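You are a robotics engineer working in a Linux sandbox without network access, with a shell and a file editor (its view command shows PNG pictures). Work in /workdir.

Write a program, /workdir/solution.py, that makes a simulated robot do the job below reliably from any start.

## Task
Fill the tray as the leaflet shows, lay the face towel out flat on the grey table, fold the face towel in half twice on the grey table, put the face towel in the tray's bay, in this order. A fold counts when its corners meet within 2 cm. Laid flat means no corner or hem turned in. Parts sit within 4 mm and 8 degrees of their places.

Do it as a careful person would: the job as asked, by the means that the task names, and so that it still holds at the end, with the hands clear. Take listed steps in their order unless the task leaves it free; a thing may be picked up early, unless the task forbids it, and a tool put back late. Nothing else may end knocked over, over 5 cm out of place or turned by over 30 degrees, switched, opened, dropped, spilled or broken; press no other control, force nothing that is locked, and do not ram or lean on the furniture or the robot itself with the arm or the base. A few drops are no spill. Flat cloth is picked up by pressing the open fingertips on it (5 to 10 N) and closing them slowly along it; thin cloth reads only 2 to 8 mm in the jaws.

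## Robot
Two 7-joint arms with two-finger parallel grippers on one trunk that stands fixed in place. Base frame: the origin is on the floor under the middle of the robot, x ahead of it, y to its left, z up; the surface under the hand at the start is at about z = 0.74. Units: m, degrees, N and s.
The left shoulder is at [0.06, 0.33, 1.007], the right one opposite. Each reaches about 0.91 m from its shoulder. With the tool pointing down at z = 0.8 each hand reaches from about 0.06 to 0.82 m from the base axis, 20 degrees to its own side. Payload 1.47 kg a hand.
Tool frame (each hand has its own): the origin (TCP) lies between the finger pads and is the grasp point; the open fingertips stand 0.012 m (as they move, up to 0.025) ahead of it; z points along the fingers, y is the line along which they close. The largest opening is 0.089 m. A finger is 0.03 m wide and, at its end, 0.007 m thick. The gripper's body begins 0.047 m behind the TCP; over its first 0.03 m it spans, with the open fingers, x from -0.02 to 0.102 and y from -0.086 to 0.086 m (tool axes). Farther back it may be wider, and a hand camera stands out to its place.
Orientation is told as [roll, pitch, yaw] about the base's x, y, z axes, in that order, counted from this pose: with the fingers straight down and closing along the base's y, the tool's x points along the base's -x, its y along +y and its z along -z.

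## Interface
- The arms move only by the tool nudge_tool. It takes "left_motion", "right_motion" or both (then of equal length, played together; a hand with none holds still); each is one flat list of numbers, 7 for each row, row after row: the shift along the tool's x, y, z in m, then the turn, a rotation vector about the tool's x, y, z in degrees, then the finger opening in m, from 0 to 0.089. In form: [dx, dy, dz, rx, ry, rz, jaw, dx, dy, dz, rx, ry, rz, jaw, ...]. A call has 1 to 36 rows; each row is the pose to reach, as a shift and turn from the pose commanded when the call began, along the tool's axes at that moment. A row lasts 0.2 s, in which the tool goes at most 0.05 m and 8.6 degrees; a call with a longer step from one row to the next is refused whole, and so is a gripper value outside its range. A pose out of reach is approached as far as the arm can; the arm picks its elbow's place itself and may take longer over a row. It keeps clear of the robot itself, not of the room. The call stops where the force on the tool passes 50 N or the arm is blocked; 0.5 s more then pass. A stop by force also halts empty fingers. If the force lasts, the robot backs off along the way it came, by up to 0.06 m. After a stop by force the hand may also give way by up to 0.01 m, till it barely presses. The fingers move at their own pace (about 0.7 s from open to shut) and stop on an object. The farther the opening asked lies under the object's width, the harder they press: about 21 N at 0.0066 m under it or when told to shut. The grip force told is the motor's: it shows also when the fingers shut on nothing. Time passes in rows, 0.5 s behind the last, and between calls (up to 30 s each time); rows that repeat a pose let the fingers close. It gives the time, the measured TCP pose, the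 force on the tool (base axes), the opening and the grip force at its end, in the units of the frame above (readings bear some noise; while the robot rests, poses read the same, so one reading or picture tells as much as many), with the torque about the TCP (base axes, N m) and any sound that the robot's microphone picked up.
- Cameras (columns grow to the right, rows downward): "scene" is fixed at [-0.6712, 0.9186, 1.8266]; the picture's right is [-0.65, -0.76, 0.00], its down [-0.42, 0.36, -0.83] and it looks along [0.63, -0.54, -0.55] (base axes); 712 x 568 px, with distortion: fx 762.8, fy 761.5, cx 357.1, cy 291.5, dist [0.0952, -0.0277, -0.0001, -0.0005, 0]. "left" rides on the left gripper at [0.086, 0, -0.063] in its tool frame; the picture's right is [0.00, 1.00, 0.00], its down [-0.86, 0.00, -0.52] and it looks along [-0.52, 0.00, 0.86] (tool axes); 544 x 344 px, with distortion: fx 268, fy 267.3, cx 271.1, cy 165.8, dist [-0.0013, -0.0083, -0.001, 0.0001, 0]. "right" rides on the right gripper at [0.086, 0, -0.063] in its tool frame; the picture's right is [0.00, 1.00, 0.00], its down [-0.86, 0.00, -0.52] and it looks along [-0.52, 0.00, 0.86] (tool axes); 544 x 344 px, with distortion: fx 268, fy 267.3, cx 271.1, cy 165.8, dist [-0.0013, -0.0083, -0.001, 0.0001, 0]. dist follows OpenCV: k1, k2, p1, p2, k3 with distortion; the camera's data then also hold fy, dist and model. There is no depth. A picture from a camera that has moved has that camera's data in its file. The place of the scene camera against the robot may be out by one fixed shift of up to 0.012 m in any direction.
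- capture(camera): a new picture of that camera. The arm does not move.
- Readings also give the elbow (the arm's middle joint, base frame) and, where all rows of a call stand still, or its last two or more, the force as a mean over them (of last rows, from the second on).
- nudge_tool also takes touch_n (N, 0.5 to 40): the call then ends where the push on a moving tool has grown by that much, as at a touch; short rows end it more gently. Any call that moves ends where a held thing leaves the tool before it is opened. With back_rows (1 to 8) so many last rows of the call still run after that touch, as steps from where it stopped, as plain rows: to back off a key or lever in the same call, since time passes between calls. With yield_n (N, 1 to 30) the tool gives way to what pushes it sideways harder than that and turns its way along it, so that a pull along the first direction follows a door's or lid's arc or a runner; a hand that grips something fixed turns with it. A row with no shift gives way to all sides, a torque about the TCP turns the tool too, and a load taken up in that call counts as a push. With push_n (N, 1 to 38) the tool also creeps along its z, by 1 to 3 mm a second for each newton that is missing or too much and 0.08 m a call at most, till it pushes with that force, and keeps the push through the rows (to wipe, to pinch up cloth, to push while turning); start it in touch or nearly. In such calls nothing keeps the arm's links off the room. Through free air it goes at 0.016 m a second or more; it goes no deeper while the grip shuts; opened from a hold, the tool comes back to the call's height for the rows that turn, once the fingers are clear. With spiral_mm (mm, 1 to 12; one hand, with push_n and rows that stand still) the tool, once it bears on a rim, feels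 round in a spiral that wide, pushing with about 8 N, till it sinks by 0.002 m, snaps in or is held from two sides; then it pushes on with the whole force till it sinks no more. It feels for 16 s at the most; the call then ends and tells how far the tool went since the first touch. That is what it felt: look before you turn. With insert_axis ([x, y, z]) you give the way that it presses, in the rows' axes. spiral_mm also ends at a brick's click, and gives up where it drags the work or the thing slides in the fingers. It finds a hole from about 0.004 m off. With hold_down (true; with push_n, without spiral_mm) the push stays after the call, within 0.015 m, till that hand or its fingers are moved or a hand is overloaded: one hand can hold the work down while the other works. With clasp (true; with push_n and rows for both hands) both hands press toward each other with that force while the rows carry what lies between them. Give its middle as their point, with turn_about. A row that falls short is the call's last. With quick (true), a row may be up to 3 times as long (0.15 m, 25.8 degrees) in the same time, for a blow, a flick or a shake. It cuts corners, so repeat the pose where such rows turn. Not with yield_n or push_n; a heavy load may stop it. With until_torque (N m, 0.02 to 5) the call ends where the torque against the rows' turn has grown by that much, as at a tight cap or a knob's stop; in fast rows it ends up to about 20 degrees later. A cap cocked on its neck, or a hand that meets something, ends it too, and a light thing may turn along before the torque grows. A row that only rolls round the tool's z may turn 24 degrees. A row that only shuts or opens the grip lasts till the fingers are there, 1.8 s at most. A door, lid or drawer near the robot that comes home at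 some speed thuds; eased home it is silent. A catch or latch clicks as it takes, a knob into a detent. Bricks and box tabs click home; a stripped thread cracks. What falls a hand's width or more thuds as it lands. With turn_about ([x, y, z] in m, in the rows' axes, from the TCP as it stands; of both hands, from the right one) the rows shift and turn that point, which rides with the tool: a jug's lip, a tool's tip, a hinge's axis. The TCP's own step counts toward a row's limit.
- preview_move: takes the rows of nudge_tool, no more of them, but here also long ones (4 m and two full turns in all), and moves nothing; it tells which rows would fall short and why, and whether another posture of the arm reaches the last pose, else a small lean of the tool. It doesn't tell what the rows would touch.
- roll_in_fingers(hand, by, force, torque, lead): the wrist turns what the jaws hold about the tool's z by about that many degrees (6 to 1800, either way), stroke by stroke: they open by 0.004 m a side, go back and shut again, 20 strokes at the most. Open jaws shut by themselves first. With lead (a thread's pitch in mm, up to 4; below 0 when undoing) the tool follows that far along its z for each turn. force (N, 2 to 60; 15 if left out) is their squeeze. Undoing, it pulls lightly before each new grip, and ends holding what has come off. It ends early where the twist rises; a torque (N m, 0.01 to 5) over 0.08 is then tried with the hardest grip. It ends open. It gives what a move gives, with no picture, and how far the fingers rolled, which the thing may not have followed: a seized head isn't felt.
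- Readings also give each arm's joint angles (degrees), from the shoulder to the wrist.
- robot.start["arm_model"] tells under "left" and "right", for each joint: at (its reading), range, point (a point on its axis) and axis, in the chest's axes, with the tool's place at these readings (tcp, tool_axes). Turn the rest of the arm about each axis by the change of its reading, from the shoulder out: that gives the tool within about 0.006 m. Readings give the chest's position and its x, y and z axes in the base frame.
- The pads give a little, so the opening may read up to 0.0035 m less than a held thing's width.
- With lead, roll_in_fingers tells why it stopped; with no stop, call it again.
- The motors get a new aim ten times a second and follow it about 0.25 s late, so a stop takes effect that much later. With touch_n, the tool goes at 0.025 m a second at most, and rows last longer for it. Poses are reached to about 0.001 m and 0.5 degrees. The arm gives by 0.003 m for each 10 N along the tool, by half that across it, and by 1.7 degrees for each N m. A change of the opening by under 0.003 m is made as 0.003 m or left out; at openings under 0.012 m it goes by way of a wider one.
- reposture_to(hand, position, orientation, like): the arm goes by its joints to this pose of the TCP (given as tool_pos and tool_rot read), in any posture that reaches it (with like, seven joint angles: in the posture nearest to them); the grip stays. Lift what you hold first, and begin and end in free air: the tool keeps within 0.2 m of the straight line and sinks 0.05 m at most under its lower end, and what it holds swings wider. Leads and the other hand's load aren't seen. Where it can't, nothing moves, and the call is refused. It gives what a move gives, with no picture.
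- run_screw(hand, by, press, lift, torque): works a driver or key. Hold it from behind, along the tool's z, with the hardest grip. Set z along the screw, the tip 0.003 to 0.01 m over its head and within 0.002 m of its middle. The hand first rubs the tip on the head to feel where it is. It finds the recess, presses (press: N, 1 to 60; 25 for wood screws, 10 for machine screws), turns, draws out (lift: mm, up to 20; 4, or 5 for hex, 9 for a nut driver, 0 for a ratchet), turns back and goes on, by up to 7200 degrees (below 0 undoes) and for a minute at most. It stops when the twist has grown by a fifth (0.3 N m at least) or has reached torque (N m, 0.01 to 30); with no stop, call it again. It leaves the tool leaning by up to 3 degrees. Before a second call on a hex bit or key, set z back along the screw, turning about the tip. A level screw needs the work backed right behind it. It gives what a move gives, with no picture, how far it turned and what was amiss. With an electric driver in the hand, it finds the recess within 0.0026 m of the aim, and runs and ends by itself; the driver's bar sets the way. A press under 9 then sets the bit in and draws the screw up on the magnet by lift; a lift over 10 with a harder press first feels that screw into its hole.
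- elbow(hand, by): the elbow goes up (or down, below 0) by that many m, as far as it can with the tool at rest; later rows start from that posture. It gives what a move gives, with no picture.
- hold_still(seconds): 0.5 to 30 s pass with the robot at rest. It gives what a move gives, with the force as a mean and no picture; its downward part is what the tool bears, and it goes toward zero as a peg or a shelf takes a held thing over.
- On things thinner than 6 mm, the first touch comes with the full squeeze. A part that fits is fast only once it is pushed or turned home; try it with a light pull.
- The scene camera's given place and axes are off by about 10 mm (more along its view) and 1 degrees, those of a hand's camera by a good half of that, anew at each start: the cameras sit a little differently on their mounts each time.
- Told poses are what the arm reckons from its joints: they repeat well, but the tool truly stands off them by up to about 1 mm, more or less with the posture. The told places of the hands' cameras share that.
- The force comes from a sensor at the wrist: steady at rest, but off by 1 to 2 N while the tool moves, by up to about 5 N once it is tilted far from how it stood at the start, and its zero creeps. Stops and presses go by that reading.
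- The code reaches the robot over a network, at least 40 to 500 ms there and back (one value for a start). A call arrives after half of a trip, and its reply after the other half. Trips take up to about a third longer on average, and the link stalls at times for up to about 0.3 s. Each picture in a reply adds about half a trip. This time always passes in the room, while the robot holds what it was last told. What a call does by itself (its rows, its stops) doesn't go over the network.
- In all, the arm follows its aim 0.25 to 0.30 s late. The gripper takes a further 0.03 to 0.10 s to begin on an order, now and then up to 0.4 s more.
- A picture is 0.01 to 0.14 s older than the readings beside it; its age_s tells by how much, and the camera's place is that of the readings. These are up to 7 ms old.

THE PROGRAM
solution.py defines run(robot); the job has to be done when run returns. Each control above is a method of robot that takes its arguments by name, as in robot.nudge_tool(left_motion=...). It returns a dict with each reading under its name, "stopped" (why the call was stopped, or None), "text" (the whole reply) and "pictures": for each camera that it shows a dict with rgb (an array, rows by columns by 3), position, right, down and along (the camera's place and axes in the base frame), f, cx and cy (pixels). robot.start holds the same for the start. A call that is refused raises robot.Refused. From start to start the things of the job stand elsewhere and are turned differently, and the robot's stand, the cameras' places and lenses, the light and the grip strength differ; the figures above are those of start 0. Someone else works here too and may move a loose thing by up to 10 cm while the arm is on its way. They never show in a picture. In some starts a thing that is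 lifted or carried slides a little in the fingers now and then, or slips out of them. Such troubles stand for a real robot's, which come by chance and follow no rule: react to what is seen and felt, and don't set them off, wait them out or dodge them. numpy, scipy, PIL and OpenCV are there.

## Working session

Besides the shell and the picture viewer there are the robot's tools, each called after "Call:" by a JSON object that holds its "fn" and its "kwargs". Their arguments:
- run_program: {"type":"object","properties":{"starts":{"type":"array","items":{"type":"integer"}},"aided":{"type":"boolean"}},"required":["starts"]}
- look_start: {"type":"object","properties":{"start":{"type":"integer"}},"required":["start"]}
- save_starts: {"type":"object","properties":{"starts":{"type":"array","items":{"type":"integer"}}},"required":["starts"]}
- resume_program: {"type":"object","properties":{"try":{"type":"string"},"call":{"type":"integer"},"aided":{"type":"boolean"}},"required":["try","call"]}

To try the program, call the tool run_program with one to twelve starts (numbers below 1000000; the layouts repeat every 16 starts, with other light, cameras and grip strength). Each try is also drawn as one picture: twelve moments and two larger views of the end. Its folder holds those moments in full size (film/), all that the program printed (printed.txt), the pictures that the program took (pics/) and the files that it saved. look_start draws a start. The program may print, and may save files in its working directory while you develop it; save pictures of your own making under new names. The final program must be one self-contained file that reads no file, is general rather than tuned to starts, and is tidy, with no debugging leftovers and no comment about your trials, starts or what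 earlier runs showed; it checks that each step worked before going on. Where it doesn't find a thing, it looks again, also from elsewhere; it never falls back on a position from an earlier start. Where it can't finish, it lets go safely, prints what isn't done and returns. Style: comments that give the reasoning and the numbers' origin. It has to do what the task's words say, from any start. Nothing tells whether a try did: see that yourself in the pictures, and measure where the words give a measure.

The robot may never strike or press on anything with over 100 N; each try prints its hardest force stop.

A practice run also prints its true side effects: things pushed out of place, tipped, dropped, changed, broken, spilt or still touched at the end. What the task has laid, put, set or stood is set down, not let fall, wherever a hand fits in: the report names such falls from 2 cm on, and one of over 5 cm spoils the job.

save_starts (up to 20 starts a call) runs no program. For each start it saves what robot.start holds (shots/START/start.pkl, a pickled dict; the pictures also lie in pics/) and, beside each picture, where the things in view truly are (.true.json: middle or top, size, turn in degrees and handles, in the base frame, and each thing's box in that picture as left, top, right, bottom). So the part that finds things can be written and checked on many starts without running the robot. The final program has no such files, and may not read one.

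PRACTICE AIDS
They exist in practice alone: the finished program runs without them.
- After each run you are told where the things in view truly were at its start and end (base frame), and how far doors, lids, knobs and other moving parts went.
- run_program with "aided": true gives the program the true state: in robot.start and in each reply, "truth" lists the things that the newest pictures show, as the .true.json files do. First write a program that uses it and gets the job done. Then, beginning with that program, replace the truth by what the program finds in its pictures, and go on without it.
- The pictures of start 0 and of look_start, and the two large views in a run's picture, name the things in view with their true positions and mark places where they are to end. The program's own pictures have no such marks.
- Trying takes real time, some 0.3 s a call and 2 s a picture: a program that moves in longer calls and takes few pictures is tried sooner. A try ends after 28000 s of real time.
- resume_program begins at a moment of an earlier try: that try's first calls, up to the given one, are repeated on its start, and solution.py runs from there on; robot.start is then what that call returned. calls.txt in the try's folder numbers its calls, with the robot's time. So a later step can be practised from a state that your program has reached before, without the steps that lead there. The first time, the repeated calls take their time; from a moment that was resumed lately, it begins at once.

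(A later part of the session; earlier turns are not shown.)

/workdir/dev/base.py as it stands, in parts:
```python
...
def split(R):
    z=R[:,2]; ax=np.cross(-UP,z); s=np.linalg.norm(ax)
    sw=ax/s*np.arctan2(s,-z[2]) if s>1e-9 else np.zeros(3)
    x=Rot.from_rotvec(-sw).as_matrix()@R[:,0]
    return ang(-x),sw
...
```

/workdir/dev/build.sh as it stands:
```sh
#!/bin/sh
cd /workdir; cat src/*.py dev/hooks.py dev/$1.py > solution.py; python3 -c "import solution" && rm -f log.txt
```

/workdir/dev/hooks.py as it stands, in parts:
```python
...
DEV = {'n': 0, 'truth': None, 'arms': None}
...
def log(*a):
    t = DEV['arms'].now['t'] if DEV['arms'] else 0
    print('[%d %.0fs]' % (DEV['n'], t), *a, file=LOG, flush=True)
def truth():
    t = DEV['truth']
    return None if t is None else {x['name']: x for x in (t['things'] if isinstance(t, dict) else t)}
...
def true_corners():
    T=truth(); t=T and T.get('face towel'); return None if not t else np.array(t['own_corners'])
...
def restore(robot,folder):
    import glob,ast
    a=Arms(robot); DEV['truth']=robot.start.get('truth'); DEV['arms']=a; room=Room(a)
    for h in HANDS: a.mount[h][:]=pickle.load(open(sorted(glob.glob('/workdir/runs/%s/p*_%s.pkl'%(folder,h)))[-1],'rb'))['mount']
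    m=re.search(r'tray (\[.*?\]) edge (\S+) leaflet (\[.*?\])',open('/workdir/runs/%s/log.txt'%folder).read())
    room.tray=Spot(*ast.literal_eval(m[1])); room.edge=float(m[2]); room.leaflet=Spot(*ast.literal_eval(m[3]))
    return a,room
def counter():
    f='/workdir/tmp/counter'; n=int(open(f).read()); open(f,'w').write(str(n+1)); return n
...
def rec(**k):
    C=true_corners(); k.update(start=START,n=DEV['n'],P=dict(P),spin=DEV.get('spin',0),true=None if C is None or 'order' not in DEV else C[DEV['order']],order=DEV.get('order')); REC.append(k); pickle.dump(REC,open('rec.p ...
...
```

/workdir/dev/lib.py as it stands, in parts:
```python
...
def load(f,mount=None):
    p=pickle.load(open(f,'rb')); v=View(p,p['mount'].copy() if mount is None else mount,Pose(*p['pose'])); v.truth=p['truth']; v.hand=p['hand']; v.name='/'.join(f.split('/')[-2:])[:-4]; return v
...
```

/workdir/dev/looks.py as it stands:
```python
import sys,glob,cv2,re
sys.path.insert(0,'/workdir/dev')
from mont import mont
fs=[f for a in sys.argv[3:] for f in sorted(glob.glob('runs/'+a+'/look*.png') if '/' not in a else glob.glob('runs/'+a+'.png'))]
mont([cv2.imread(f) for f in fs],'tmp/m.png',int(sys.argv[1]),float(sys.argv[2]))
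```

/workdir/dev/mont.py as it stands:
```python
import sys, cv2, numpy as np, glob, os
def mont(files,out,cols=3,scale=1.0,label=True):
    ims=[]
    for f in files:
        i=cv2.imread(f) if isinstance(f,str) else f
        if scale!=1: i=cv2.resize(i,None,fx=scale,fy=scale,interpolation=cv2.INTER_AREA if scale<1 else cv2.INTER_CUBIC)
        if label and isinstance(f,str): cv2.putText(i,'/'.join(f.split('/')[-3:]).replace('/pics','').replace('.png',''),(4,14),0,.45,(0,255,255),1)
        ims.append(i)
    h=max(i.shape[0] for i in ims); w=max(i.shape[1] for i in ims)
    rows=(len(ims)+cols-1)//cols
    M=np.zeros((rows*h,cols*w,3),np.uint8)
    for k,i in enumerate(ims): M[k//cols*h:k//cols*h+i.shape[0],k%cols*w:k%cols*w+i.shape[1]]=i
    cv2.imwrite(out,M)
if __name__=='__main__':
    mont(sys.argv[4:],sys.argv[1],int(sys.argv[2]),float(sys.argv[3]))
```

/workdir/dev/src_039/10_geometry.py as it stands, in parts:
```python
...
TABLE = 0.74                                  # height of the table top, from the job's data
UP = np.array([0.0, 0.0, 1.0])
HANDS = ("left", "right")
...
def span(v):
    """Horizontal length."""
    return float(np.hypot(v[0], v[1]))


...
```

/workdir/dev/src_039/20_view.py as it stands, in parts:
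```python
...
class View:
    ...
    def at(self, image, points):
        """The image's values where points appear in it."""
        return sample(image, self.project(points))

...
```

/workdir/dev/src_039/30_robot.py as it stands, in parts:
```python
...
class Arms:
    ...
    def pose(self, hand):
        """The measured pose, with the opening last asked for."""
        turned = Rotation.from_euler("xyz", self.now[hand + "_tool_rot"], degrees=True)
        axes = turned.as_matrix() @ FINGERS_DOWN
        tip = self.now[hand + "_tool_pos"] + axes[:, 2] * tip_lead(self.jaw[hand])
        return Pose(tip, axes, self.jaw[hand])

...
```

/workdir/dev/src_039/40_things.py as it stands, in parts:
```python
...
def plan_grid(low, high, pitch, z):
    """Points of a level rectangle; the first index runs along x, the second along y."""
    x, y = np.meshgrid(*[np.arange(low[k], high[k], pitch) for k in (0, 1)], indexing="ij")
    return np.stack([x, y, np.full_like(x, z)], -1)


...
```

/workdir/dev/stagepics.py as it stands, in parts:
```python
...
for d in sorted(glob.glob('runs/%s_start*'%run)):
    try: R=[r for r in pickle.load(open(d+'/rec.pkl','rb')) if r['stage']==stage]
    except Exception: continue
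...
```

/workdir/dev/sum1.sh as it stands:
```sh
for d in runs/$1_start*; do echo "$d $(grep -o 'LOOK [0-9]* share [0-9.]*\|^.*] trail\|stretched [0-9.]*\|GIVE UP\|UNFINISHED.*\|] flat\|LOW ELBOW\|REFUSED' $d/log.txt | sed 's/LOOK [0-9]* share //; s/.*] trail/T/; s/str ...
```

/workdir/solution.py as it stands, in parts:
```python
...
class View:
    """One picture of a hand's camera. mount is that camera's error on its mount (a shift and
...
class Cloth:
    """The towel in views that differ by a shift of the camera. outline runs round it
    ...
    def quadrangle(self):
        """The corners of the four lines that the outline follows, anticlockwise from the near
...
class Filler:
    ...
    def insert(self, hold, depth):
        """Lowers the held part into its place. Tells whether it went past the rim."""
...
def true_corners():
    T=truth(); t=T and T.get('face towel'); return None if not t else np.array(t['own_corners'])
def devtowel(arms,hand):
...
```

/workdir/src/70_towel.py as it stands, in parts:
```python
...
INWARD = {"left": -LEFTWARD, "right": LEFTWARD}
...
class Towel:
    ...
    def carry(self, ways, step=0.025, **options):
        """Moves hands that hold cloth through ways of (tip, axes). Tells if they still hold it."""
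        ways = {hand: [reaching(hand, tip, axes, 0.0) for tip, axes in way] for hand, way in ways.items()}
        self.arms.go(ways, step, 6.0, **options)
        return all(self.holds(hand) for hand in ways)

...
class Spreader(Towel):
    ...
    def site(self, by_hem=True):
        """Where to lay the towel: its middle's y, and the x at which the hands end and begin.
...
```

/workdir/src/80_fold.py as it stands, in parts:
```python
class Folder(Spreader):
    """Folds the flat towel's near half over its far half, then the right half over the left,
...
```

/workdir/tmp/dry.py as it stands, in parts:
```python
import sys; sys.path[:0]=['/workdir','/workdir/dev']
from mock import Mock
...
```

```bash
cd /workdir; sh dev/sum1.sh 040; for d in runs/040_start*; do echo $d; grep -A30 CYCLE $d/log.txt | grep 'CYCLE\|pinch left\|pinch right\|FOLD\|STOW\|FAIL\|NO ROOM\|STOP\|TEXT' | sed 's/^\[[^]]*\] *//; s/end [0-9.]* //; s/\.0//g' | cut -c1-110; done
```

```text
runs/040_start400 0.39 T 0.53 S0.27 0.99 0.51 0.26 0.27  [98 252s
runs/040_start430 0.41 T 0.53 S0.294 1.01 S0.282 0.98 S0.27 1.00 S0.272 1.00 S0.283 1.00 UNFINISHED time cap  [131 391s
runs/040_start438 0.41 T 0.36 S0.419 0.44 S0.239 0.76 T 0.43 S0.294 0.84 S0.274 1.01 0.52 UNFINISHED time cap  [152 406s
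runs/040_start463 0.40 T 0.49 S0.279 1.00 S0.292 1.01 0.52  [94 228s
runs/040_start466 0.35 T 0.47 S0.332 0.89 S0.282 1.00 0.52 0.27 0.28  [126 330s
runs/040_start483 0.42 T 0.54 S0.284 0.99 S0.284 1.00 0.52 0.27  [124 303s
runs/040_start497 0.29 T 0.39 S0.417 0.51 S0.286 0.90 S0.29 0.90 S0.283 0.90 S0.282 0.90 S0.286 UNFINISHED time cap  [152 402s
runs/040_start516 0.42 T 0.32 S0.353 0.67 S0.279 0.99 0.52 0.27  [119 302s
runs/040_start536 0.32 T 0.45 S0.335 0.76 S0.285 1.00 0.51 0.27 0.26  [121 290s
runs/040_start554 0.39 T 0.40 S0.292 0.35 S0.381 0.34 T 0.55 S0.419 0.42 S0.261 0.82 S0.284 UNFINISHED time cap  [147 381s
runs/040_start571 0.32 T 0.38 S0.262 0.94 S0.3 1.00 S0.277 1.00 S0.298 1.01 0.52 0.27 UNFINISHED time cap  [155 396s
runs/040_start589 0.34 T 0.79 S0.274 0.99 0.52 0.27 0.28  [110 286s
runs/040_start400
CYCLE {'cap': 380, 'ex': 06}
pinch left w 0060 corner0 [-0, 17, 13]
pinch right w 0036 corner3 [-2, -10, -0]
FOLD1 R [5, 9, 19] L [0, 4, 6]
pinch left w 0112 corner2 [44, -25, 7]
FOLD2 L2 [2, 4, 5] L3 [-3, 16, 2] L4 [-10, 13, 18] max 16
pinch left w 0120 corner1 [75, 97, -9]
STOW L2 [3, 4, 5] L3 [-1, 21, 1] L4 [-7, 17, 17] max 21
runs/040_start430
CYCLE {'cap': 380, 'ex': 075}
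pinch left w 0061 corner1 [-1, 13, 20]
pinch right w 0054 corner2 [-1, -20, 9]
runs/040_start438
CYCLE {'cap': 380, 'ex': 045}
pinch left w 0029 corner1 [0, 18, 9]
pinch right w 0032 corner2 [-0, -15, 1]
FOLD1 R [-5, 4, 5] L [-7, 2, 13]
pinch left w 0085 corner3 [28, -20, 11]
runs/040_start463
CYCLE {'cap': 380, 'ex': 06}
pinch left w 0059 corner0 [2, 19, 14]
pinch right w 0048 corner3 [-2, -13, 12]
FOLD1 R [5, 13, 10] L [-4, 10, 8]
NO ROOM {'left': Pose(tip=array([0.61073978, 09819115, 0.74413785]), axes=array([[ 9.96558411e-01, -8.16341675
FAIL2
runs/040_start466
CYCLE {'cap': 380, 'ex': 075}
pinch left w 0033 corner3 [-2, 15, 14]
pinch right w 0070 corner2 [-0, -18, 10]
FOLD1 R [1, 3, 6] L [-2, 2, 6]
pinch left w 0107 corner1 [55, -23, 22]
FOLD2 L2 [-1, 2, 6] L3 [-6, 20, 5] L4 [-8, 13, 13] max 20
pinch left w 0163 corner0 [67, 99, -6]
STOW L2 [-1, 3, 5] L3 [-2, 21, 6] L4 [-4, 16, 14] max 21
runs/040_start483
CYCLE {'cap': 380, 'ex': 045}
pinch left w 0045 corner3 [-2, 12, -0]
pinch right w 0032 corner2 [-0, -17, 14]
FOLD1 R [20, 12, 0] L [6, 3, 17]
pinch left w 0072 corner1 [22, -3, -2]
FOLD2 L2 [9, 5, 10] L3 [7, 14, 16] L4 [-12, 4, 23] max 21
pinch left w 0109 corner1 [40, 113, 14]
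STOW L2 [11, 2, 10] L3 [10, 10, 17] L4 [-10, 2, 24] max 21
runs/040_start497
runs/040_start516
CYCLE {'cap': 380, 'ex': 075}
pinch left w 0065 corner3 [-3, 13, 2]
pinch right w 0029 corner2 [-1, -17, 12]
FOLD1 R [8, 7, 8] L [-2, 4, 13]
pinch left w 0072 corner1 [53, -29, 6]
FOLD2 L2 [-2, 4, 12] L3 [-13, 13, 9] L4 [-17, 5, 18] max 18
pinch left w 0152 corner1 [54, 114, 12]
STOW L2 [-2, 6, 11] L3 [-12, 14, 9] L4 [-18, 11, 19] max 21
runs/040_start536
CYCLE {'cap': 380, 'ex': 045}
pinch left w 0027 corner0 [-1, 15, 13]
pinch right w 0043 corner3 [-3, -15, 3]
FOLD1 R [-2, 8, 18] L [0, 4, 6]
pinch left w 0105 corner2 [37, -18, -2]
FOLD2 L2 [-1, 4, 5] L3 [-8, 20, 2] L4 [-4, 17, 19] max 21
pinch left w 0140 corner1 [72, 92, -8]
STOW L2 [-1, -1, 5] L3 [-6, 18, 3] L4 [0, 12, 20] max 19
runs/040_start554
runs/040_start571
CYCLE {'cap': 380, 'ex': 075}
pinch left w 0050 corner0 [-1, 17, 14]
pinch right w 0068 corner3 [-2, -15, 14]
FOLD1 R [5, 8, 11] L [-3, 5, 7]
pinch left w 0108 corner2 [53, -27, 9]
FOLD2 L2 [-2, 5, 5] L3 [-4, 14, 8] L4 [-13, 5, 18] max 14
pinch left w 0115 corner2 [61, 102, 9]
runs/040_start589
CYCLE {'cap': 380, 'ex': 045}
pinch left w 0083 corner1 [-2, 13, 0]
pinch right w 0076 corner0 [-0, -16, 15]
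FOLD1 R [9, 6, 7] L [-2, 0, 19]
pinch left w 0079 corner3 [28, -15, -3]
FOLD2 L2 [7, 2, 7] L3 [3, 15, 15] L4 [-2, 10, 25] max 15
pinch left w 0125 corner2 [61, 104, -9]
STOW L2 [3, 7, 6] L3 [4, 24, 12] L4 [-1, 21, 23] max 24
```

```bash
cd /workdir; python3 dev/stagepics.py 040 2 .11 2
```

```text
(no output)
```

View /workdir/tmp/m.png

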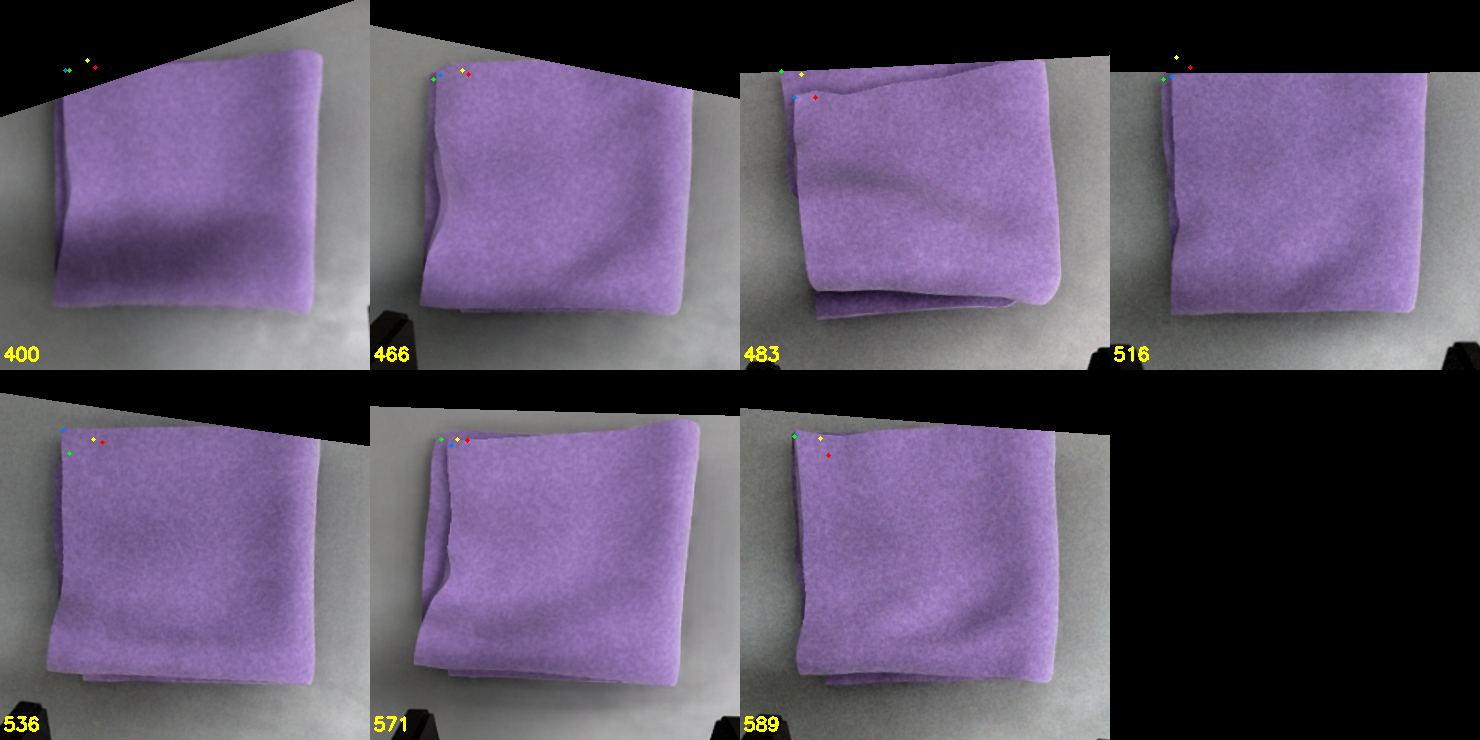

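```bash
cd /workdir; for s in 430 497 571 463 483 554; do echo $s; grep 'quad\|off site\|stretched\|LOOK' runs/040_start$s/log.txt | sed 's/^\[[^]]*\] *//; s/\.0,/,/g; s/\.0\]/]/g' | cut -c1-120 | sed -n '3,20p'; done; python3 dev/looks.py 6 0.62 040_start430/look0[3-8] 040_start497/look0[3-8] 040_start554/look0[2-7] 040_start571/look0[3-6] 040_start438/look0[4-6]
```

```text
430
stretched 0.294 [0, -2.9, -0.6] [0.1, 2.9, 0.2] [0.0031, 0.0048] corner0 [-0, 0, 2]
LOOK 3 share 1.01 ('open', 1, 'sides', [0.292, 0.297, 0.296, 0.294])
stretched 0.282 [0, -3.2, -0.8] [0.1, 2.9, 0.1] [0.0031, 0.0037] corner1 [0, 0, 5]
LOOK 4 share 0.98 ('open', 0.98, 'sides', [0.283, 0.295, 0.289, 0.241])
stretched 0.27 [0.4, -2.2, -0.4] [0.2, 2, 0.4] [0.0037, 0.0027] corner1 [-0, 3, 16]
LOOK 5 share 1.00 ('open', 0.99, 'sides', [0.29, 0.294, 0.291, 0.262])
stretched 0.272 [-0.2, -3.1, -1] [0.1, 2.5, 0.3] [0.0024, 0.0027] corner1 [-0, 6, 9]
quad [0.297, 0.294, 0.301, 0.295] stray 0.0069 share 0.999
LOOK 6 share 1.00 ('open', 1, 'sides', [0.299, 0.293, 0.284, 0.295])
off site [[29, -95], [26, -96], [28, -91], [30, -95]]
stretched 0.283 [-0.2, -1.7, -1.1] [0.1, 2.3, 0] [0.0024, 0.0027] corner1 [-0, 4, 10]
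quad [0.296, 0.294, 0.299, 0.298] stray 0.0043 share 0.998
LOOK 7 share 1.00 ('open', 1, 'sides', [0.298, 0.295, 0.293, 0.292])
off site [[-1, -1], [-4, -16], [12, -15], [12, -2]]
497
stretched 0.417 [0, -3.2, -0.1] [-0.1, 3.3, -0.1] [0.004, 0.0048] corner3 [1, -1, 2]
LOOK 3 share 0.51 ('open', 0.52, 'sides', [0.291, 0.283, 0.264, 0.269])
stretched 0.286 [0, -2.1, 0] [0, 2.2, 0.1] [0.0032, 0.0032] corner0 [0, 4, 6]
quad [0.297, 0.261, 0.302, 0.268] stray 0.0043 share 0.897
LOOK 4 share 0.90 ('open', 0.9, 'sides', [0.238, 0.293, 0.23, 0.296])
stretched 0.29 [0.2, -2.1, 0] [-0.1, 2.3, 0.2] [0.0032, 0.004] corner0 [-0, -0, 1]
LOOK 5 share 0.90 ('open', 0.91, 'sides', [0.238, 0.292, 0.232, 0.296])
stretched 0.283 [-0.1, -1.9, -0.3] [-0.2, 2.2, -0.1] [0.0032, 0.004] corner0 [0, 2, 7]
LOOK 6 share 0.90 ('open', 0.9, 'sides', [0.237, 0.29, 0.234, 0.296])
stretched 0.282 [-0.3, -2, -0.1] [-0.3, 2.5, 0.3] [0.0036, 0.004] corner0 [0, 4, 8]
quad [0.297, 0.265, 0.301, 0.269] stray 0.0045 share 0.904
LOOK 7 share 0.90 ('open', 0.9, 'sides', [0.237, 0.29, 0.235, 0.296])
stretched 0.286 [-0.3, -2.3, -0.2] [-0.3, 3.2, 0.3] [0.0032, 0.004] corner0 [-0, 3, 6]
571
stretched 0.262 [-0.3, -1.6, -0.2] [-0.4, 1.9, -0.7] [0.004, 0.0032] corner1 [-0, -7, 14]
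LOOK 3 share 0.94 ('open', 0.94, 'sides', [0.28, 0.295, 0.275, 0.224])
stretched 0.3 [-0.5, -1.9, -0.2] [-0.3, 2, -0.6] [0.004, 0.0043] corner0 [-0, 3, 2]
LOOK 4 share 1.00 ('open', 1, 'sides', [0.294, 0.298, 0.294, 0.295])
stretched 0.277 [-0.6, -1.8, 0.1] [-0.1, 2.2, -0.9] [0.0032, 0.0025] corner1 [0, 1, 1]
LOOK 5 share 1.00 ('open', 0.99, 'sides', [0.3, 0.294, 0.285, 0.297])
stretched 0.298 [-0.6, -1.8, 0.1] [0, 2.6, -0.5] [0.0032, 0.0036] corner0 [-0, 4, 5]
quad [0.298, 0.297, 0.301, 0.298] stray 0.0039 share 1.009
LOOK 6 share 1.01 ('open', 1, 'sides', [0.293, 0.297, 0.295, 0.295])
off site [[4, -4], [4, -16], [12, -12], [12, -3]]
LOOK 7 share 0.52 ('open', 0.52, 'sides', [0.292, 0.009, 0.295, 0.014])
LOOK 8 share 0.27 ('open', 0.27, 'sides', [0.01, 0.007, 0.023, 0.016])
463
stretched 0.279 [-0.1, -2, -0.3] [0, 2.1, -0.8] [0.0041, 0.0041] corner1 [-1, -1, 7]
LOOK 3 share 1.00 ('open', 1, 'sides', [0.298, 0.296, 0.289, 0.295])
stretched 0.292 [-0.2, -2, -0.7] [0.6, 2, -0.4] [0.0037, 0.0033] corner0 [0, 1, 6]
quad [0.297, 0.298, 0.301, 0.297] stray 0.0043 share 1.008
LOOK 4 share 1.01 ('open', 1, 'sides', [0.292, 0.295, 0.296, 0.294])
off site [[-15, -11], [-15, -39], [7, -36], [8, -11]]
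LOOK 5 share 0.52 ('open', 0.52, 'sides', [0.291, 0.013, 0.295, 0.017])
483
stretched 0.284 [0, -2.4, -0.1] [-0.7, 2.5, 0] [0.0045, 0.0035] corner3 [0, 10, 22]
quad [0.296, 0.294, 0.299, 0.296] stray 0.0040 share 0.994
LOOK 3 share 0.99 ('open', 1, 'sides', [0.295, 0.298, 0.294, 0.293])
off site [[45, 56], [42, 59], [42, 60], [43, 55]]
stretched 0.284 [0.3, -2.1, 0.1] [-0.5, 2, 0.2] [0.004, 0.0032] corner3 [-1, -1, 2]
quad [0.297, 0.296, 0.298, 0.296] stray 0.0053 share 0.998
LOOK 4 share 1.00 ('open', 1, 'sides', [0.298, 0.299, 0.295, 0.291])
off site [[10, 6], [8, 22], [-5, 23], [-3, 5]]
LOOK 5 share 0.52 ('open', 0.52, 'sides', [0.018, 0.294, 0.023, 0.287])
LOOK 6 share 0.27 ('open', 0.26, 'sides', [0.014, 0.026, 0.023, 0.011])
LOOK 7 share 0.27 ('open', 0.26, 'sides', [0.015, 0.026, 0.023, 0.011])
554
stretched 0.292 [-0.2, -2.9, -0.4] [0.4, 3, -0.6] [0.0035, 0.0059] corner0 [-9, -20, -1]
LOOK 3 share 0.35 ('open', 0.41, 'sides', [0.269, 0.239, 0.195, 0.151])
stretched 0.381 [-0.3, -2.7, -0.4] [0.3, 3.4, -0.8] [0.0044, 0.0029] corner0 [-30, 15, -34]
LOOK 4 share 0.34 ('open', 0.36, 'sides', [0.176, 0.135, 0.261, 0.282])
LOOK 5 share 0.55 ('open', 0.56, 'sides', [0.286, 0.118, 0.15, 0.282])
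stretched 0.419 [0, -2.7, -0.1] [0.3, 3.6, -0.9] [0.0035, 0.0033] corner1 [0, 3, 7]
LOOK 6 share 0.42 ('open', 0.44, 'sides', [0.228, 0.155, 0.284, 0.27])
stretched 0.261 [0.1, -1.7, 0.2] [0.1, 2.8, -1.2] [0.0033, 0.0044] corner2 [0, 0, 7]
LOOK 7 share 0.82 ('open', 0.82, 'sides', [0.196, 0.261, 0.297, 0.258])
stretched 0.284 [0, -2, -0.6] [0.3, 3, -0.9] [0.0033, 0.0035] corner1 [1, -0, 13]
```

View /workdir/tmp/m.png

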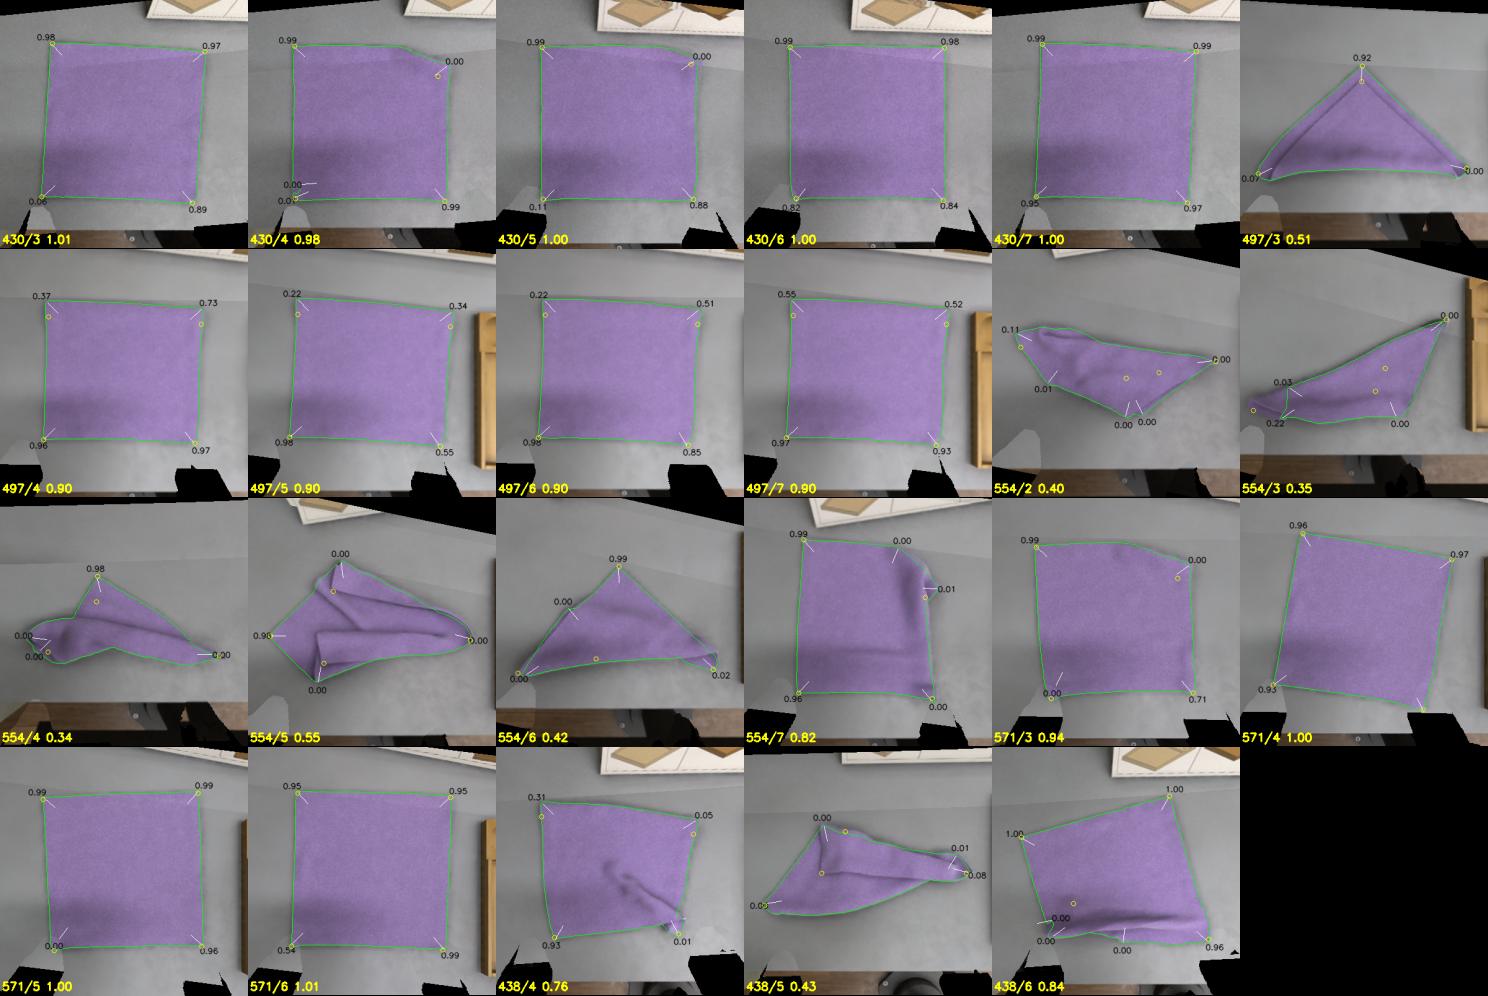

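```bash
cd /workdir; grep 'LOOK\|stretched' runs/040_start497/log.txt | cut -c1-40; cat > dev/h2.py <<'E'
mm=lambda v:np.round(np.asarray(v)*1e3).astype(int).tolist()
def low(a,tag):
    C=true_corners(); t=(a.pose('left').tip+a.pose('right').tip)/2; k=DEV.setdefault('lowk',np.argsort(C[:,2])[:2]); T=truth()['face towel']
    log(tag,'hand',mm(t-UP*TABLE),'low',[mm(C[i]-[t[0],t[1],TABLE]) for i in k],'open',T['lies_open'])
def run(robot):
    a,room=restore(robot,'040_start497'); F=Folder(room); v=counter()
    axes={h:a.pose(h).axes for h in HANDS}; width=span(a.pose('left').tip-a.pose('right').tip)-.006; y,near,far=F.site()
    def to(pts,step=.02):
        F.carry({h:[(np.array([x,y,TABLE+z])-INWARD[h]*width/2,axes[h]) for x,z in pts] for h in HANDS},step); low(a,'at')
    low(a,'begin'); to([(far,.35)])
    for p in [(far,.295),(far-.014,.283),(far-.028,.272),(far-.042,.26),(far-.07,.235),(far-.11,.20),(far-.2,.12),(near+.04,.035),(near,.012)]: to([p])
    print(re.sub(r'(?m)^\[.*?\] *','',open('log.txt').read()))
E
echo 0 > tmp/counter; sh dev/build.sh h2
```

```text
[35 72s] LOOK 1 share 0.29 ('open', 0.31
[49 104s] LOOK 2 share 0.39 ('open', 0.4
[57 137s]   stretched 0.417 [0.0, -3.2, 
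[73 164s] LOOK 3 share 0.51 ('open', 0.5
[80 192s]   stretched 0.286 [0.0, -2.1, 
[90 215s] LOOK 4 share 0.90 ('open', 0.9
[97 243s]   stretched 0.29 [0.2, -2.1, 0
[107 264s] LOOK 5 share 0.90 ('open', 0.
[114 292s]   stretched 0.283 [-0.1, -1.9
[124 313s] LOOK 6 share 0.90 ('open', 0.
[131 340s]   stretched 0.282 [-0.3, -2.0
[141 360s] LOOK 7 share 0.90 ('open', 0.
[148 388s]   stretched 0.286 [-0.3, -2.3
```

Call:
{"fn": "resume_program", "kwargs": {"try": "040_start497", "call": 97, "aided": true}}

```text
start 497: the program ran to its end; ended at 259 s after 10 calls; force stops 0; side effects: gt towel is still touched; picture: runs/041_start497/film.png
truly, at the start (base frame, m): small soap dish middle [0.73, -0.233, 0.751], turned 152.0 degrees; bath foam bottle middle [0.642, -0.333, 0.782], turned -134.0 degrees; lip balm stick middle [0.431, -0.398, 0.771], turned -15.0 degrees; body oil bottle middle [0.346, -0.281, 0.776], turned -133.0 degrees; foot soak jar middle [0.454, -0.317, 0.766], turned -40.0 degrees; round guest soap middle [0.371, -0.397, 0.751], turned 55.0 degrees; face towel middle [0.505, 0.151, 0.761], its own corners [[0.489, 0.205, 0.743], [0.401, 0.146, 0.743], [0.629, 0.029, 0.753], [0.518, 0.242, 0.783]], 31% lying open; grey table top [0.62, 0.109, 0.74], turned 90.0 degrees; tray's bay top [0.411, -0.117, 0.746], turned 90.0 degrees; guest tray middle [0.445, -0.116, 0.751], turned -90.0 degrees; leaflet middle [0.806, 0.139, 0.873], turned -97.0 degrees
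truly, at the end (base frame, m): small soap dish middle [0.73, -0.233, 0.751], turned 152.0 degrees; bath foam bottle middle [0.642, -0.333, 0.782], turned -134.0 degrees; foot soak jar middle [0.454, -0.317, 0.766], turned -40.0 degrees; face towel middle [0.561, 0.355, 0.753], its own corners [[0.365, 0.362, 0.755], [0.631, 0.4, 0.783], [0.545, 0.41, 0.744], [0.62, 0.244, 0.748]], 37% lying open; grey table top [0.62, 0.109, 0.74], turned 90.0 degrees; tray's bay top [0.411, -0.117, 0.746], turned 90.0 degrees; guest tray middle [0.445, -0.116, 0.751], turned -90.0 degrees; leaflet middle [0.806, 0.139, 0.873], turned -97.0 degrees
begin hand [451, 251, 348] low [[-12, 120, 59], [-12, -174, 70]] open 0.06
at hand [682, 221, 350] low [[42, 85, 73], [-127, 185, 4]] open 0.18
at hand [683, 221, 295] low [[36, 52, 26], [-127, 184, 4]] open 0.21
at hand [668, 221, 282] low [[44, 44, 18], [-112, 184, 4]] open 0.23
at hand [655, 221, 272] low [[52, 41, 18], [-99, 184, 4]] open 0.24
at hand [641, 220, 260] low [[59, 40, 15], [-85, 185, 4]] open 0.24
at hand [612, 221, 235] low [[84, 38, 5], [-56, 184, 4]] open 0.25
at hand [573, 221, 200] low [[125, 40, 3], [-17, 184, 4]] open 0.28
at hand [483, 221, 120] low [[213, 39, 5], [73, 185, 4]] open 0.34
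at hand [405, 221, 35] low [[250, 30, 16], [147, 187, 4]] open 0.36
at hand [365, 221, 12] low [[255, 23, 8], [180, 189, 4]] open 0.37
```

```bash
cd /workdir; sed -i "s/F=Folder(room); v=counter()/F=Folder(room); v=counter(); a.shut.update(left=True,right=True); a.jaw.update(left=0.,right=0.)/" dev/h2.py; echo 0 > tmp/counter; sh dev/build.sh h2
```

```text
(no output)
```

Call:
{"fn": "resume_program", "kwargs": {"try": "040_start497", "call": 97, "aided": true}}

```text
start 497: the program ran to its end; ended at 259 s after 10 calls; force stops 0; side effects: gt towel is still touched; picture: runs/042_start497/film.png
truly, at the start (base frame, m): small soap dish middle [0.73, -0.233, 0.751], turned 152.0 degrees; bath foam bottle middle [0.642, -0.333, 0.782], turned -134.0 degrees; lip balm stick middle [0.431, -0.398, 0.771], turned -15.0 degrees; body oil bottle middle [0.346, -0.281, 0.776], turned -133.0 degrees; foot soak jar middle [0.454, -0.317, 0.766], turned -40.0 degrees; round guest soap middle [0.371, -0.397, 0.751], turned 55.0 degrees; face towel middle [0.505, 0.151, 0.761], its own corners [[0.489, 0.205, 0.743], [0.401, 0.146, 0.743], [0.629, 0.029, 0.753], [0.518, 0.242, 0.783]], 31% lying open; grey table top [0.62, 0.109, 0.74], turned 90.0 degrees; tray's bay top [0.411, -0.117, 0.746], turned 90.0 degrees; guest tray middle [0.445, -0.116, 0.751], turned -90.0 degrees; leaflet middle [0.806, 0.139, 0.873], turned -97.0 degrees
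truly, at the end (base frame, m): small soap dish middle [0.73, -0.233, 0.751], turned 152.0 degrees; bath foam bottle middle [0.642, -0.333, 0.782], turned -134.0 degrees; foot soak jar middle [0.454, -0.317, 0.766], turned -40.0 degrees; face towel middle [0.496, 0.198, 0.744], its own corners [[0.365, 0.362, 0.754], [0.364, 0.078, 0.755], [0.631, 0.039, 0.743], [0.653, 0.337, 0.745]], 98% lying open; grey table top [0.62, 0.109, 0.74], turned 90.0 degrees; guest tray middle [0.445, -0.116, 0.751], turned -90.0 degrees; leaflet middle [0.806, 0.139, 0.873], turned -97.0 degrees
begin hand [451, 251, 348] low [[-12, 120, 59], [-12, -174, 70]] open 0.06
at hand [683, 221, 349] low [[-36, 118, 57], [-29, -174, 72]] open 0.11
at hand [682, 221, 295] low [[-17, 117, 3], [-13, -175, 18]] open 0.07
at hand [669, 220, 283] low [[0, 119, 3], [-7, -173, 6]] open 0.12
at hand [654, 221, 272] low [[15, 118, 3], [15, -175, 4]] open 0.19
at hand [640, 221, 259] low [[29, 119, 3], [7, -172, 3]] open 0.2
at hand [613, 221, 235] low [[55, 120, 3], [33, -172, 4]] open 0.31
at hand [572, 221, 200] low [[96, 121, 3], [74, -173, 4]] open 0.42
at hand [482, 221, 120] low [[185, 121, 3], [149, -173, 3]] open 0.67
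at hand [406, 221, 35] low [[278, 119, 5], [218, -172, 3]] open 0.9
at hand [365, 221, 12] low [[288, 116, 5], [266, -182, 3]] open 0.99
```

```bash
cd /workdir; cat > dev/h2.py <<'E'
mm=lambda v:np.round(np.asarray(v)*1e3).astype(int).tolist()
def low(a,tag):
    C=true_corners(); t=(a.pose('left').tip+a.pose('right').tip)/2; k=DEV.setdefault('lowk',np.argsort(C[:,2])[:2]); T=truth()['face towel']
    log(tag,'hand',mm(t-UP*TABLE),'low',[mm(C[i]-[t[0],t[1],TABLE]) for i in k],'open',T['lies_open'])
def run(robot):
    a,room=restore(robot,'040_start497'); F=Folder(room); v=counter(); a.shut.update(left=True,right=True); a.jaw.update(left=0.,right=0.)
    axes={h:a.pose(h).axes for h in HANDS}; width=span(a.pose('left').tip-a.pose('right').tip)-.006; y,near,far=F.site(); far=near+.315
    def to(pts,step=.02):
        F.carry({h:[(np.array([x,y,TABLE+z])-INWARD[h]*width/2,axes[h]) for x,z in pts] for h in HANDS},step); low(a,'at')
    low(a,'begin')
    for drop,step in ((.05,.025),(.04,.018),(.06,.035),(.05,.025)):
        to([(far,.35)],.025); to([(far,.325)],.006)
        to([(far-drop,.29),(far-drop-.025,.265),(near+.04,.035),(near,.012)],step)
        to([(near+.05,.15),(near+.1,.35)],.03)
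    print(re.sub(r'(?m)^\[.*?\] *','',open('log.txt').read()))
E
echo 0 > tmp/counter; sh dev/build.sh h2
```

```text
(no output)
```

Call:
{"fn": "resume_program", "kwargs": {"try": "040_start497", "call": 97, "aided": true}}

```text
start 497: the program ran to its end; ended at 294 s after 16 calls; force stops 0; side effects: gt towel is still touched; picture: runs/043_start497/film.png
truly, at the start (base frame, m): small soap dish middle [0.73, -0.233, 0.751], turned 152.0 degrees; bath foam bottle middle [0.642, -0.333, 0.782], turned -134.0 degrees; lip balm stick middle [0.431, -0.398, 0.771], turned -15.0 degrees; body oil bottle middle [0.346, -0.281, 0.776], turned -133.0 degrees; foot soak jar middle [0.454, -0.317, 0.766], turned -40.0 degrees; round guest soap middle [0.371, -0.397, 0.751], turned 55.0 degrees; face towel middle [0.505, 0.151, 0.761], its own corners [[0.489, 0.205, 0.743], [0.401, 0.146, 0.743], [0.629, 0.029, 0.753], [0.518, 0.242, 0.783]], 31% lying open; grey table top [0.62, 0.109, 0.74], turned 90.0 degrees; tray's bay top [0.411, -0.117, 0.746], turned 90.0 degrees; guest tray middle [0.445, -0.116, 0.751], turned -90.0 degrees; leaflet middle [0.806, 0.139, 0.873], turned -97.0 degrees
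truly, at the end (base frame, m): body oil bottle middle [0.346, -0.281, 0.776], turned -133.0 degrees; foot soak jar middle [0.454, -0.317, 0.766], turned -40.0 degrees; round guest soap middle [0.371, -0.397, 0.751], turned 55.0 degrees; face towel middle [0.472, 0.203, 0.948], its own corners [[0.466, 0.361, 1.092], [0.466, 0.079, 1.093], [0.463, 0.047, 0.812], [0.472, 0.344, 0.794]], 9% lying open; grey table top [0.62, 0.109, 0.74], turned 90.0 degrees; tray's bay top [0.411, -0.117, 0.746], turned 90.0 degrees; guest tray middle [0.445, -0.116, 0.751], turned -90.0 degrees; leaflet middle [0.806, 0.139, 0.873], turned -97.0 degrees
begin hand [451, 251, 348] low [[-12, 120, 59], [-12, -174, 70]] open 0.06
at hand [680, 221, 350] low [[1, 120, 55], [1, -173, 71]] open 0.07
at hand [680, 221, 325] low [[-17, 118, 30], [-22, -176, 48]] open 0.07
at hand [365, 220, 12] low [[280, 121, 7], [222, -167, 3]] open 0.94
at hand [465, 221, 349] low [[6, 119, 54], [-10, -179, 72]] open 0.06
at hand [680, 221, 351] low [[-5, 119, 55], [-18, -176, 75]] open 0.07
at hand [680, 221, 325] low [[1, 120, 28], [-20, -176, 49]] open 0.07
at hand [363, 222, 14] low [[287, 115, 7], [266, -183, 3]] open 0.98
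at hand [466, 221, 350] low [[16, 120, 55], [-11, -177, 74]] open 0.08
at hand [680, 221, 350] low [[-3, 120, 55], [-21, -172, 74]] open 0.07
at hand [680, 221, 325] low [[6, 122, 30], [-20, -173, 48]] open 0.08
at hand [365, 221, 13] low [[265, 117, 7], [240, -181, 3]] open 0.89
at hand [464, 222, 349] low [[-1, 123, 54], [-5, -174, 72]] open 0.07
at hand [680, 221, 350] low [[20, 124, 55], [0, -173, 73]] open 0.1
at hand [680, 221, 325] low [[-5, 124, 29], [-19, -173, 48]] open 0.08
at hand [364, 221, 13] low [[271, 123, 7], [255, -176, 3]] open 0.93
at hand [466, 221, 349] low [[-8, 121, 55], [-5, -173, 71]] open 0.09
```

```bash
cd /workdir; cat > dev/load.py <<'E'
import sys,glob,pickle,re,numpy as np
sys.path[:0]=['/workdir','/workdir/dev']
import solution as S
S.log=lambda *a:None
def views_at(d,n,count=3):
    fs=[f for f in sorted(glob.glob(d+'/p*_left.pkl')) if int(f.split('/p')[-1].split('_')[0])<=n][-count:]
    ps=[pickle.load(open(f,'rb')) for f in fs]
    return [S.View(p,p['mount'],None) for p in ps],(ps[-1]['truth'] or {}).get('face towel')
def looks(run):
    for d in sorted(glob.glob('/workdir/runs/%s_start*'%run)):
        for m in re.finditer(r'\[(\d+) \d+s\] LOOK (\d+) share (\S+)',open(d+'/log.txt').read()):
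            yield d,int(m[1]),int(m[2]),float(m[3])
E
cat > tmp/t1.py <<'E'
import sys; sys.path.insert(0,'/workdir/dev')
from load import *
for run in ('029','030','040'):
  for d,n,k,share in looks(run):
    if share<.965: continue
    V,T=views_at(d,n); C=np.array(T['own_corners']); c=S.Cloth(V,C.mean(0)); q,stray=c.quadrangle()
    sides=np.linalg.norm(q-np.roll(q,1,0),axis=1); ts=np.linalg.norm((C-np.roll(C,1,0))[:,:2],axis=1)
    print(d[-12:],k,'share %.3f stray %.1f min %.0f | true min %.0f z %.0f open %.2f'%(c.share,stray*1e3,sides.min()*1e3,ts.min()*1e3,(C[:,2].max()-.74)*1e3,T['lies_open']),'gap',np.round([1e3*min(S.span(x-y) for y in q) for x in C]).max(),np.round(sorted(v.corner for v in c.vertices)[-4],2))
E
cd tmp; python3 t1.py 2>&1 | sort -k6 -n
```

```text
/029_start70 5 share 1.014 stray 3.0 min 297 | true min 292 z 9 open 1.00 gap 4.0 0.79
029_start135 10 share 0.997 stray 3.0 min 293 | true min 286 z 20 open 0.99 gap 7.0 0.0
040_start466 4 share 1.004 stray 3.3 min 295 | true min 291 z 9 open 0.98 gap 5.0 0.95
/029_start70 4 share 1.020 stray 3.4 min 300 | true min 295 z 9 open 1.00 gap 4.0 0.05
030_start324 3 share 1.006 stray 3.5 min 295 | true min 291 z 5 open 1.00 gap 4.0 0.92
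029_start163 4 share 1.002 stray 3.6 min 296 | true min 290 z 9 open 1.00 gap 5.0 0.06
029_start145 4 share 1.001 stray 3.7 min 295 | true min 287 z 7 open 1.00 gap 5.0 0.93
040_start483 3 share 0.993 stray 3.7 min 294 | true min 293 z 5 open 1.00 gap 5.0 0.89
030_start380 5 share 0.999 stray 3.8 min 295 | true min 285 z 9 open 0.99 gap 7.0 0.24
040_start430 7 share 0.998 stray 3.8 min 294 | true min 292 z 11 open 1.00 gap 4.0 0.96
040_start571 6 share 1.009 stray 3.8 min 297 | true min 293 z 7 open 1.00 gap 6.0 0.55
/029_start28 5 share 1.003 stray 4.0 min 296 | true min 289 z 9 open 1.00 gap 6.0 0.9
029_start111 11 share 1.007 stray 4.0 min 297 | true min 296 z 9 open 1.00 gap 6.0 0.95
040_start430 3 share 1.005 stray 4.0 min 295 | true min 292 z 7 open 1.00 gap 6.0 0.06
/029_start50 5 share 1.003 stray 4.1 min 294 | true min 289 z 13 open 1.00 gap 5.0 0.93
029_start163 3 share 0.997 stray 4.1 min 295 | true min 289 z 9 open 1.00 gap 5.0 0.07
030_start389 5 share 1.004 stray 4.1 min 294 | true min 288 z 6 open 1.00 gap 7.0 0.86
029_start111 3 share 1.000 stray 4.2 min 295 | true min 286 z 8 open 0.99 gap 6.0 0.89
/029_start50 4 share 0.996 stray 4.3 min 292 | true min 285 z 15 open 1.00 gap 6.0 0.79
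029_start163 6 share 1.007 stray 4.3 min 296 | true min 293 z 5 open 1.00 gap 6.0 0.96
030_start294 5 share 1.009 stray 4.3 min 296 | true min 290 z 8 open 1.00 gap 6.0 0.88
040_start463 4 share 1.008 stray 4.3 min 297 | true min 292 z 11 open 1.00 gap 6.0 0.58
/029_start15 13 share 1.008 stray 4.4 min 296 | true min 288 z 12 open 1.00 gap 7.0 0.0
/029_start15 4 share 0.996 stray 4.4 min 295 | true min 288 z 11 open 0.99 gap 7.0 0.77
040_start463 3 share 1.000 stray 4.4 min 295 | true min 289 z 7 open 1.00 gap 8.0 0.06
029_start180 13 share 0.999 stray 4.5 min 295 | true min 287 z 10 open 1.00 gap 9.0 0.72
030_start243 4 share 1.007 stray 4.6 min 296 | true min 289 z 10 open 1.00 gap 6.0 0.84
/029_start46 4 share 1.000 stray 4.7 min 295 | true min 287 z 11 open 1.00 gap 6.0 0.89
/029_start46 10 share 0.982 stray 4.8 min 290 | true min 286 z 9 open 0.98 gap 6.0 0.96
030_start351 4 share 1.003 stray 4.8 min 296 | true min 290 z 9 open 1.00 gap 6.0 0.77
040_start516 4 share 0.994 stray 4.8 min 295 | true min 290 z 8 open 0.98 gap 6.0 0.91
040_start438 7 share 1.007 stray 4.9 min 294 | true min 291 z 6 open 1.00 gap 6.0 0.76
040_start483 4 share 0.999 stray 4.9 min 296 | true min 291 z 10 open 1.00 gap 8.0 0.89
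040_start571 5 share 0.998 stray 4.9 min 293 | true min 285 z 9 open 0.99 gap 8.0 0.0
040_start589 3 share 0.993 stray 4.9 min 293 | true min 287 z 10 open 1.00 gap 9.0 0.78
/029_start50 13 share 0.996 stray 5.0 min 294 | true min 288 z 11 open 0.99 gap 6.0 0.85
029_start145 11 share 1.003 stray 5.0 min 296 | true min 286 z 15 open 1.00 gap 10.0 0.69
030_start210 5 share 1.004 stray 5.1 min 295 | true min 289 z 4 open 1.00 gap 6.0 0.91
/029_start70 3 share 0.989 stray 5.2 min 284 | true min 282 z 9 open 0.99 gap 5.0 0.78
030_start366 3 share 0.995 stray 5.2 min 293 | true min 287 z 6 open 1.00 gap 6.0 0.84
030_start380 6 share 1.006 stray 5.2 min 297 | true min 291 z 7 open 1.00 gap 6.0 0.87
029_start135 3 share 0.984 stray 5.3 min 291 | true min 285 z 8 open 0.99 gap 8.0 0.94
029_start124 7 share 1.000 stray 5.4 min 295 | true min 283 z 15 open 1.00 gap 7.0 0.54
029_start163 5 share 1.006 stray 5.4 min 295 | true min 288 z 11 open 1.00 gap 8.0 0.53
029_start180 7 share 0.992 stray 5.5 min 294 | true min 288 z 8 open 1.00 gap 7.0 0.89
/029_start89 8 share 1.003 stray 5.6 min 294 | true min 289 z 10 open 1.00 gap 5.0 0.39
030_start273 4 share 1.008 stray 5.6 min 297 | true min 288 z 17 open 1.00 gap 10.0 0.89
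040_start571 4 share 1.002 stray 5.6 min 295 | true min 293 z 8 open 1.00 gap 7.0 0.0
/029_start89 9 share 1.002 stray 5.9 min 294 | true min 286 z 9 open 1.00 gap 10.0 0.38
040_start536 4 share 1.005 stray 6.2 min 294 | true min 289 z 6 open 1.00 gap 7.0 0.94
029_start135 11 share 0.997 stray 6.3 min 292 | true min 280 z 11 open 0.99 gap 8.0 0.33
040_start400 3 share 0.993 stray 6.7 min 293 | true min 285 z 13 open 1.00 gap 8.0 0.77
040_start430 6 share 0.999 stray 6.7 min 294 | true min 284 z 12 open 1.00 gap 11.0 0.75
029_start111 10 share 0.997 stray 6.9 min 292 | true min 291 z 11 open 1.00 gap 9.0 0.78
/029_start50 12 share 0.979 stray 8.3 min 288 | true min 281 z 15 open 0.99 gap 11.0 0.01
040_start430 5 share 0.995 stray 14.7 min 290 | true min 262 z 12 open 0.99 gap 29.0 0.0
040_start430 4 share 0.982 stray 16.4 min 277 | true min 241 z 10 open 0.98 gap 45.0 0.0
```

```bash
cd /workdir; cat > tmp/t2.py <<'E'
import sys,time; sys.path.insert(0,'/workdir/dev')
from load import *
import cv2
from scipy import ndimage
from mont import mont
def relief(c,low,high,pitch=.001):
    hs=np.arange(0,.046,.001); costs=[]
    for h in hs:
        g=S.plan_grid(low,high,pitch,S.TABLE+h)
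        W=[v.at(w,g) for v,w in zip(c.views,c.weave)]
        d=np.array([(W[i]-W[j])**2 for i in range(len(W)) for j in range(i)])
        ok=np.isfinite(d); costs.append(ndimage.gaussian_filter((np.nan_to_num(d).sum(0)+1.4*.3)/(ok.sum(0)+.3),3.0))
    costs=np.array(costs); return hs[costs.argmin(0)],costs.min(0)
ims=[]
for run,stage in [a.split(':') for a in sys.argv[1:]]:
  for d in sorted(glob.glob('/workdir/runs/%s_start*'%run)):
    try: R=[r for r in pickle.load(open(d+'/rec.pkl','rb')) if r['stage']==int(stage)]
    except Exception: continue
    for r in R:
        V,T=views_at(d,r['n']); m=r['quad'].mean(0); c=S.Cloth(V,m); t=time.time(); H,q=relief(c,m[:2]-.105,m[:2]+.105)
        im=cv2.applyColorMap(np.uint8(np.clip(H/.036,0,1)*255),cv2.COLORMAP_TURBO)[::-1,::-1].copy(); im=cv2.resize(im,None,fx=1.4,fy=1.4)
        for k,p in zip((4,3,1,2),r['true'][[1,0,2,3]]):
            cv2.circle(im,(int((m[1]+.105-p[1])*1400),int((m[0]+.105-p[0])*1400)),2,[(0,0,0),(128,128,128),(255,0,255),(255,255,255)][k-1],-1)
        cv2.putText(im,d.split('start')[1]+' %.2f'%np.median(q[60:150,60:150]),(3,290),0,.6,(255,255,255),2); ims.append(im)
mont(ims,'/workdir/tmp/m.png',5,1.0); print(time.time()-t)
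E
cd tmp; python3 t2.py 040:2 030:2
```

```text
0.46441650390625
```

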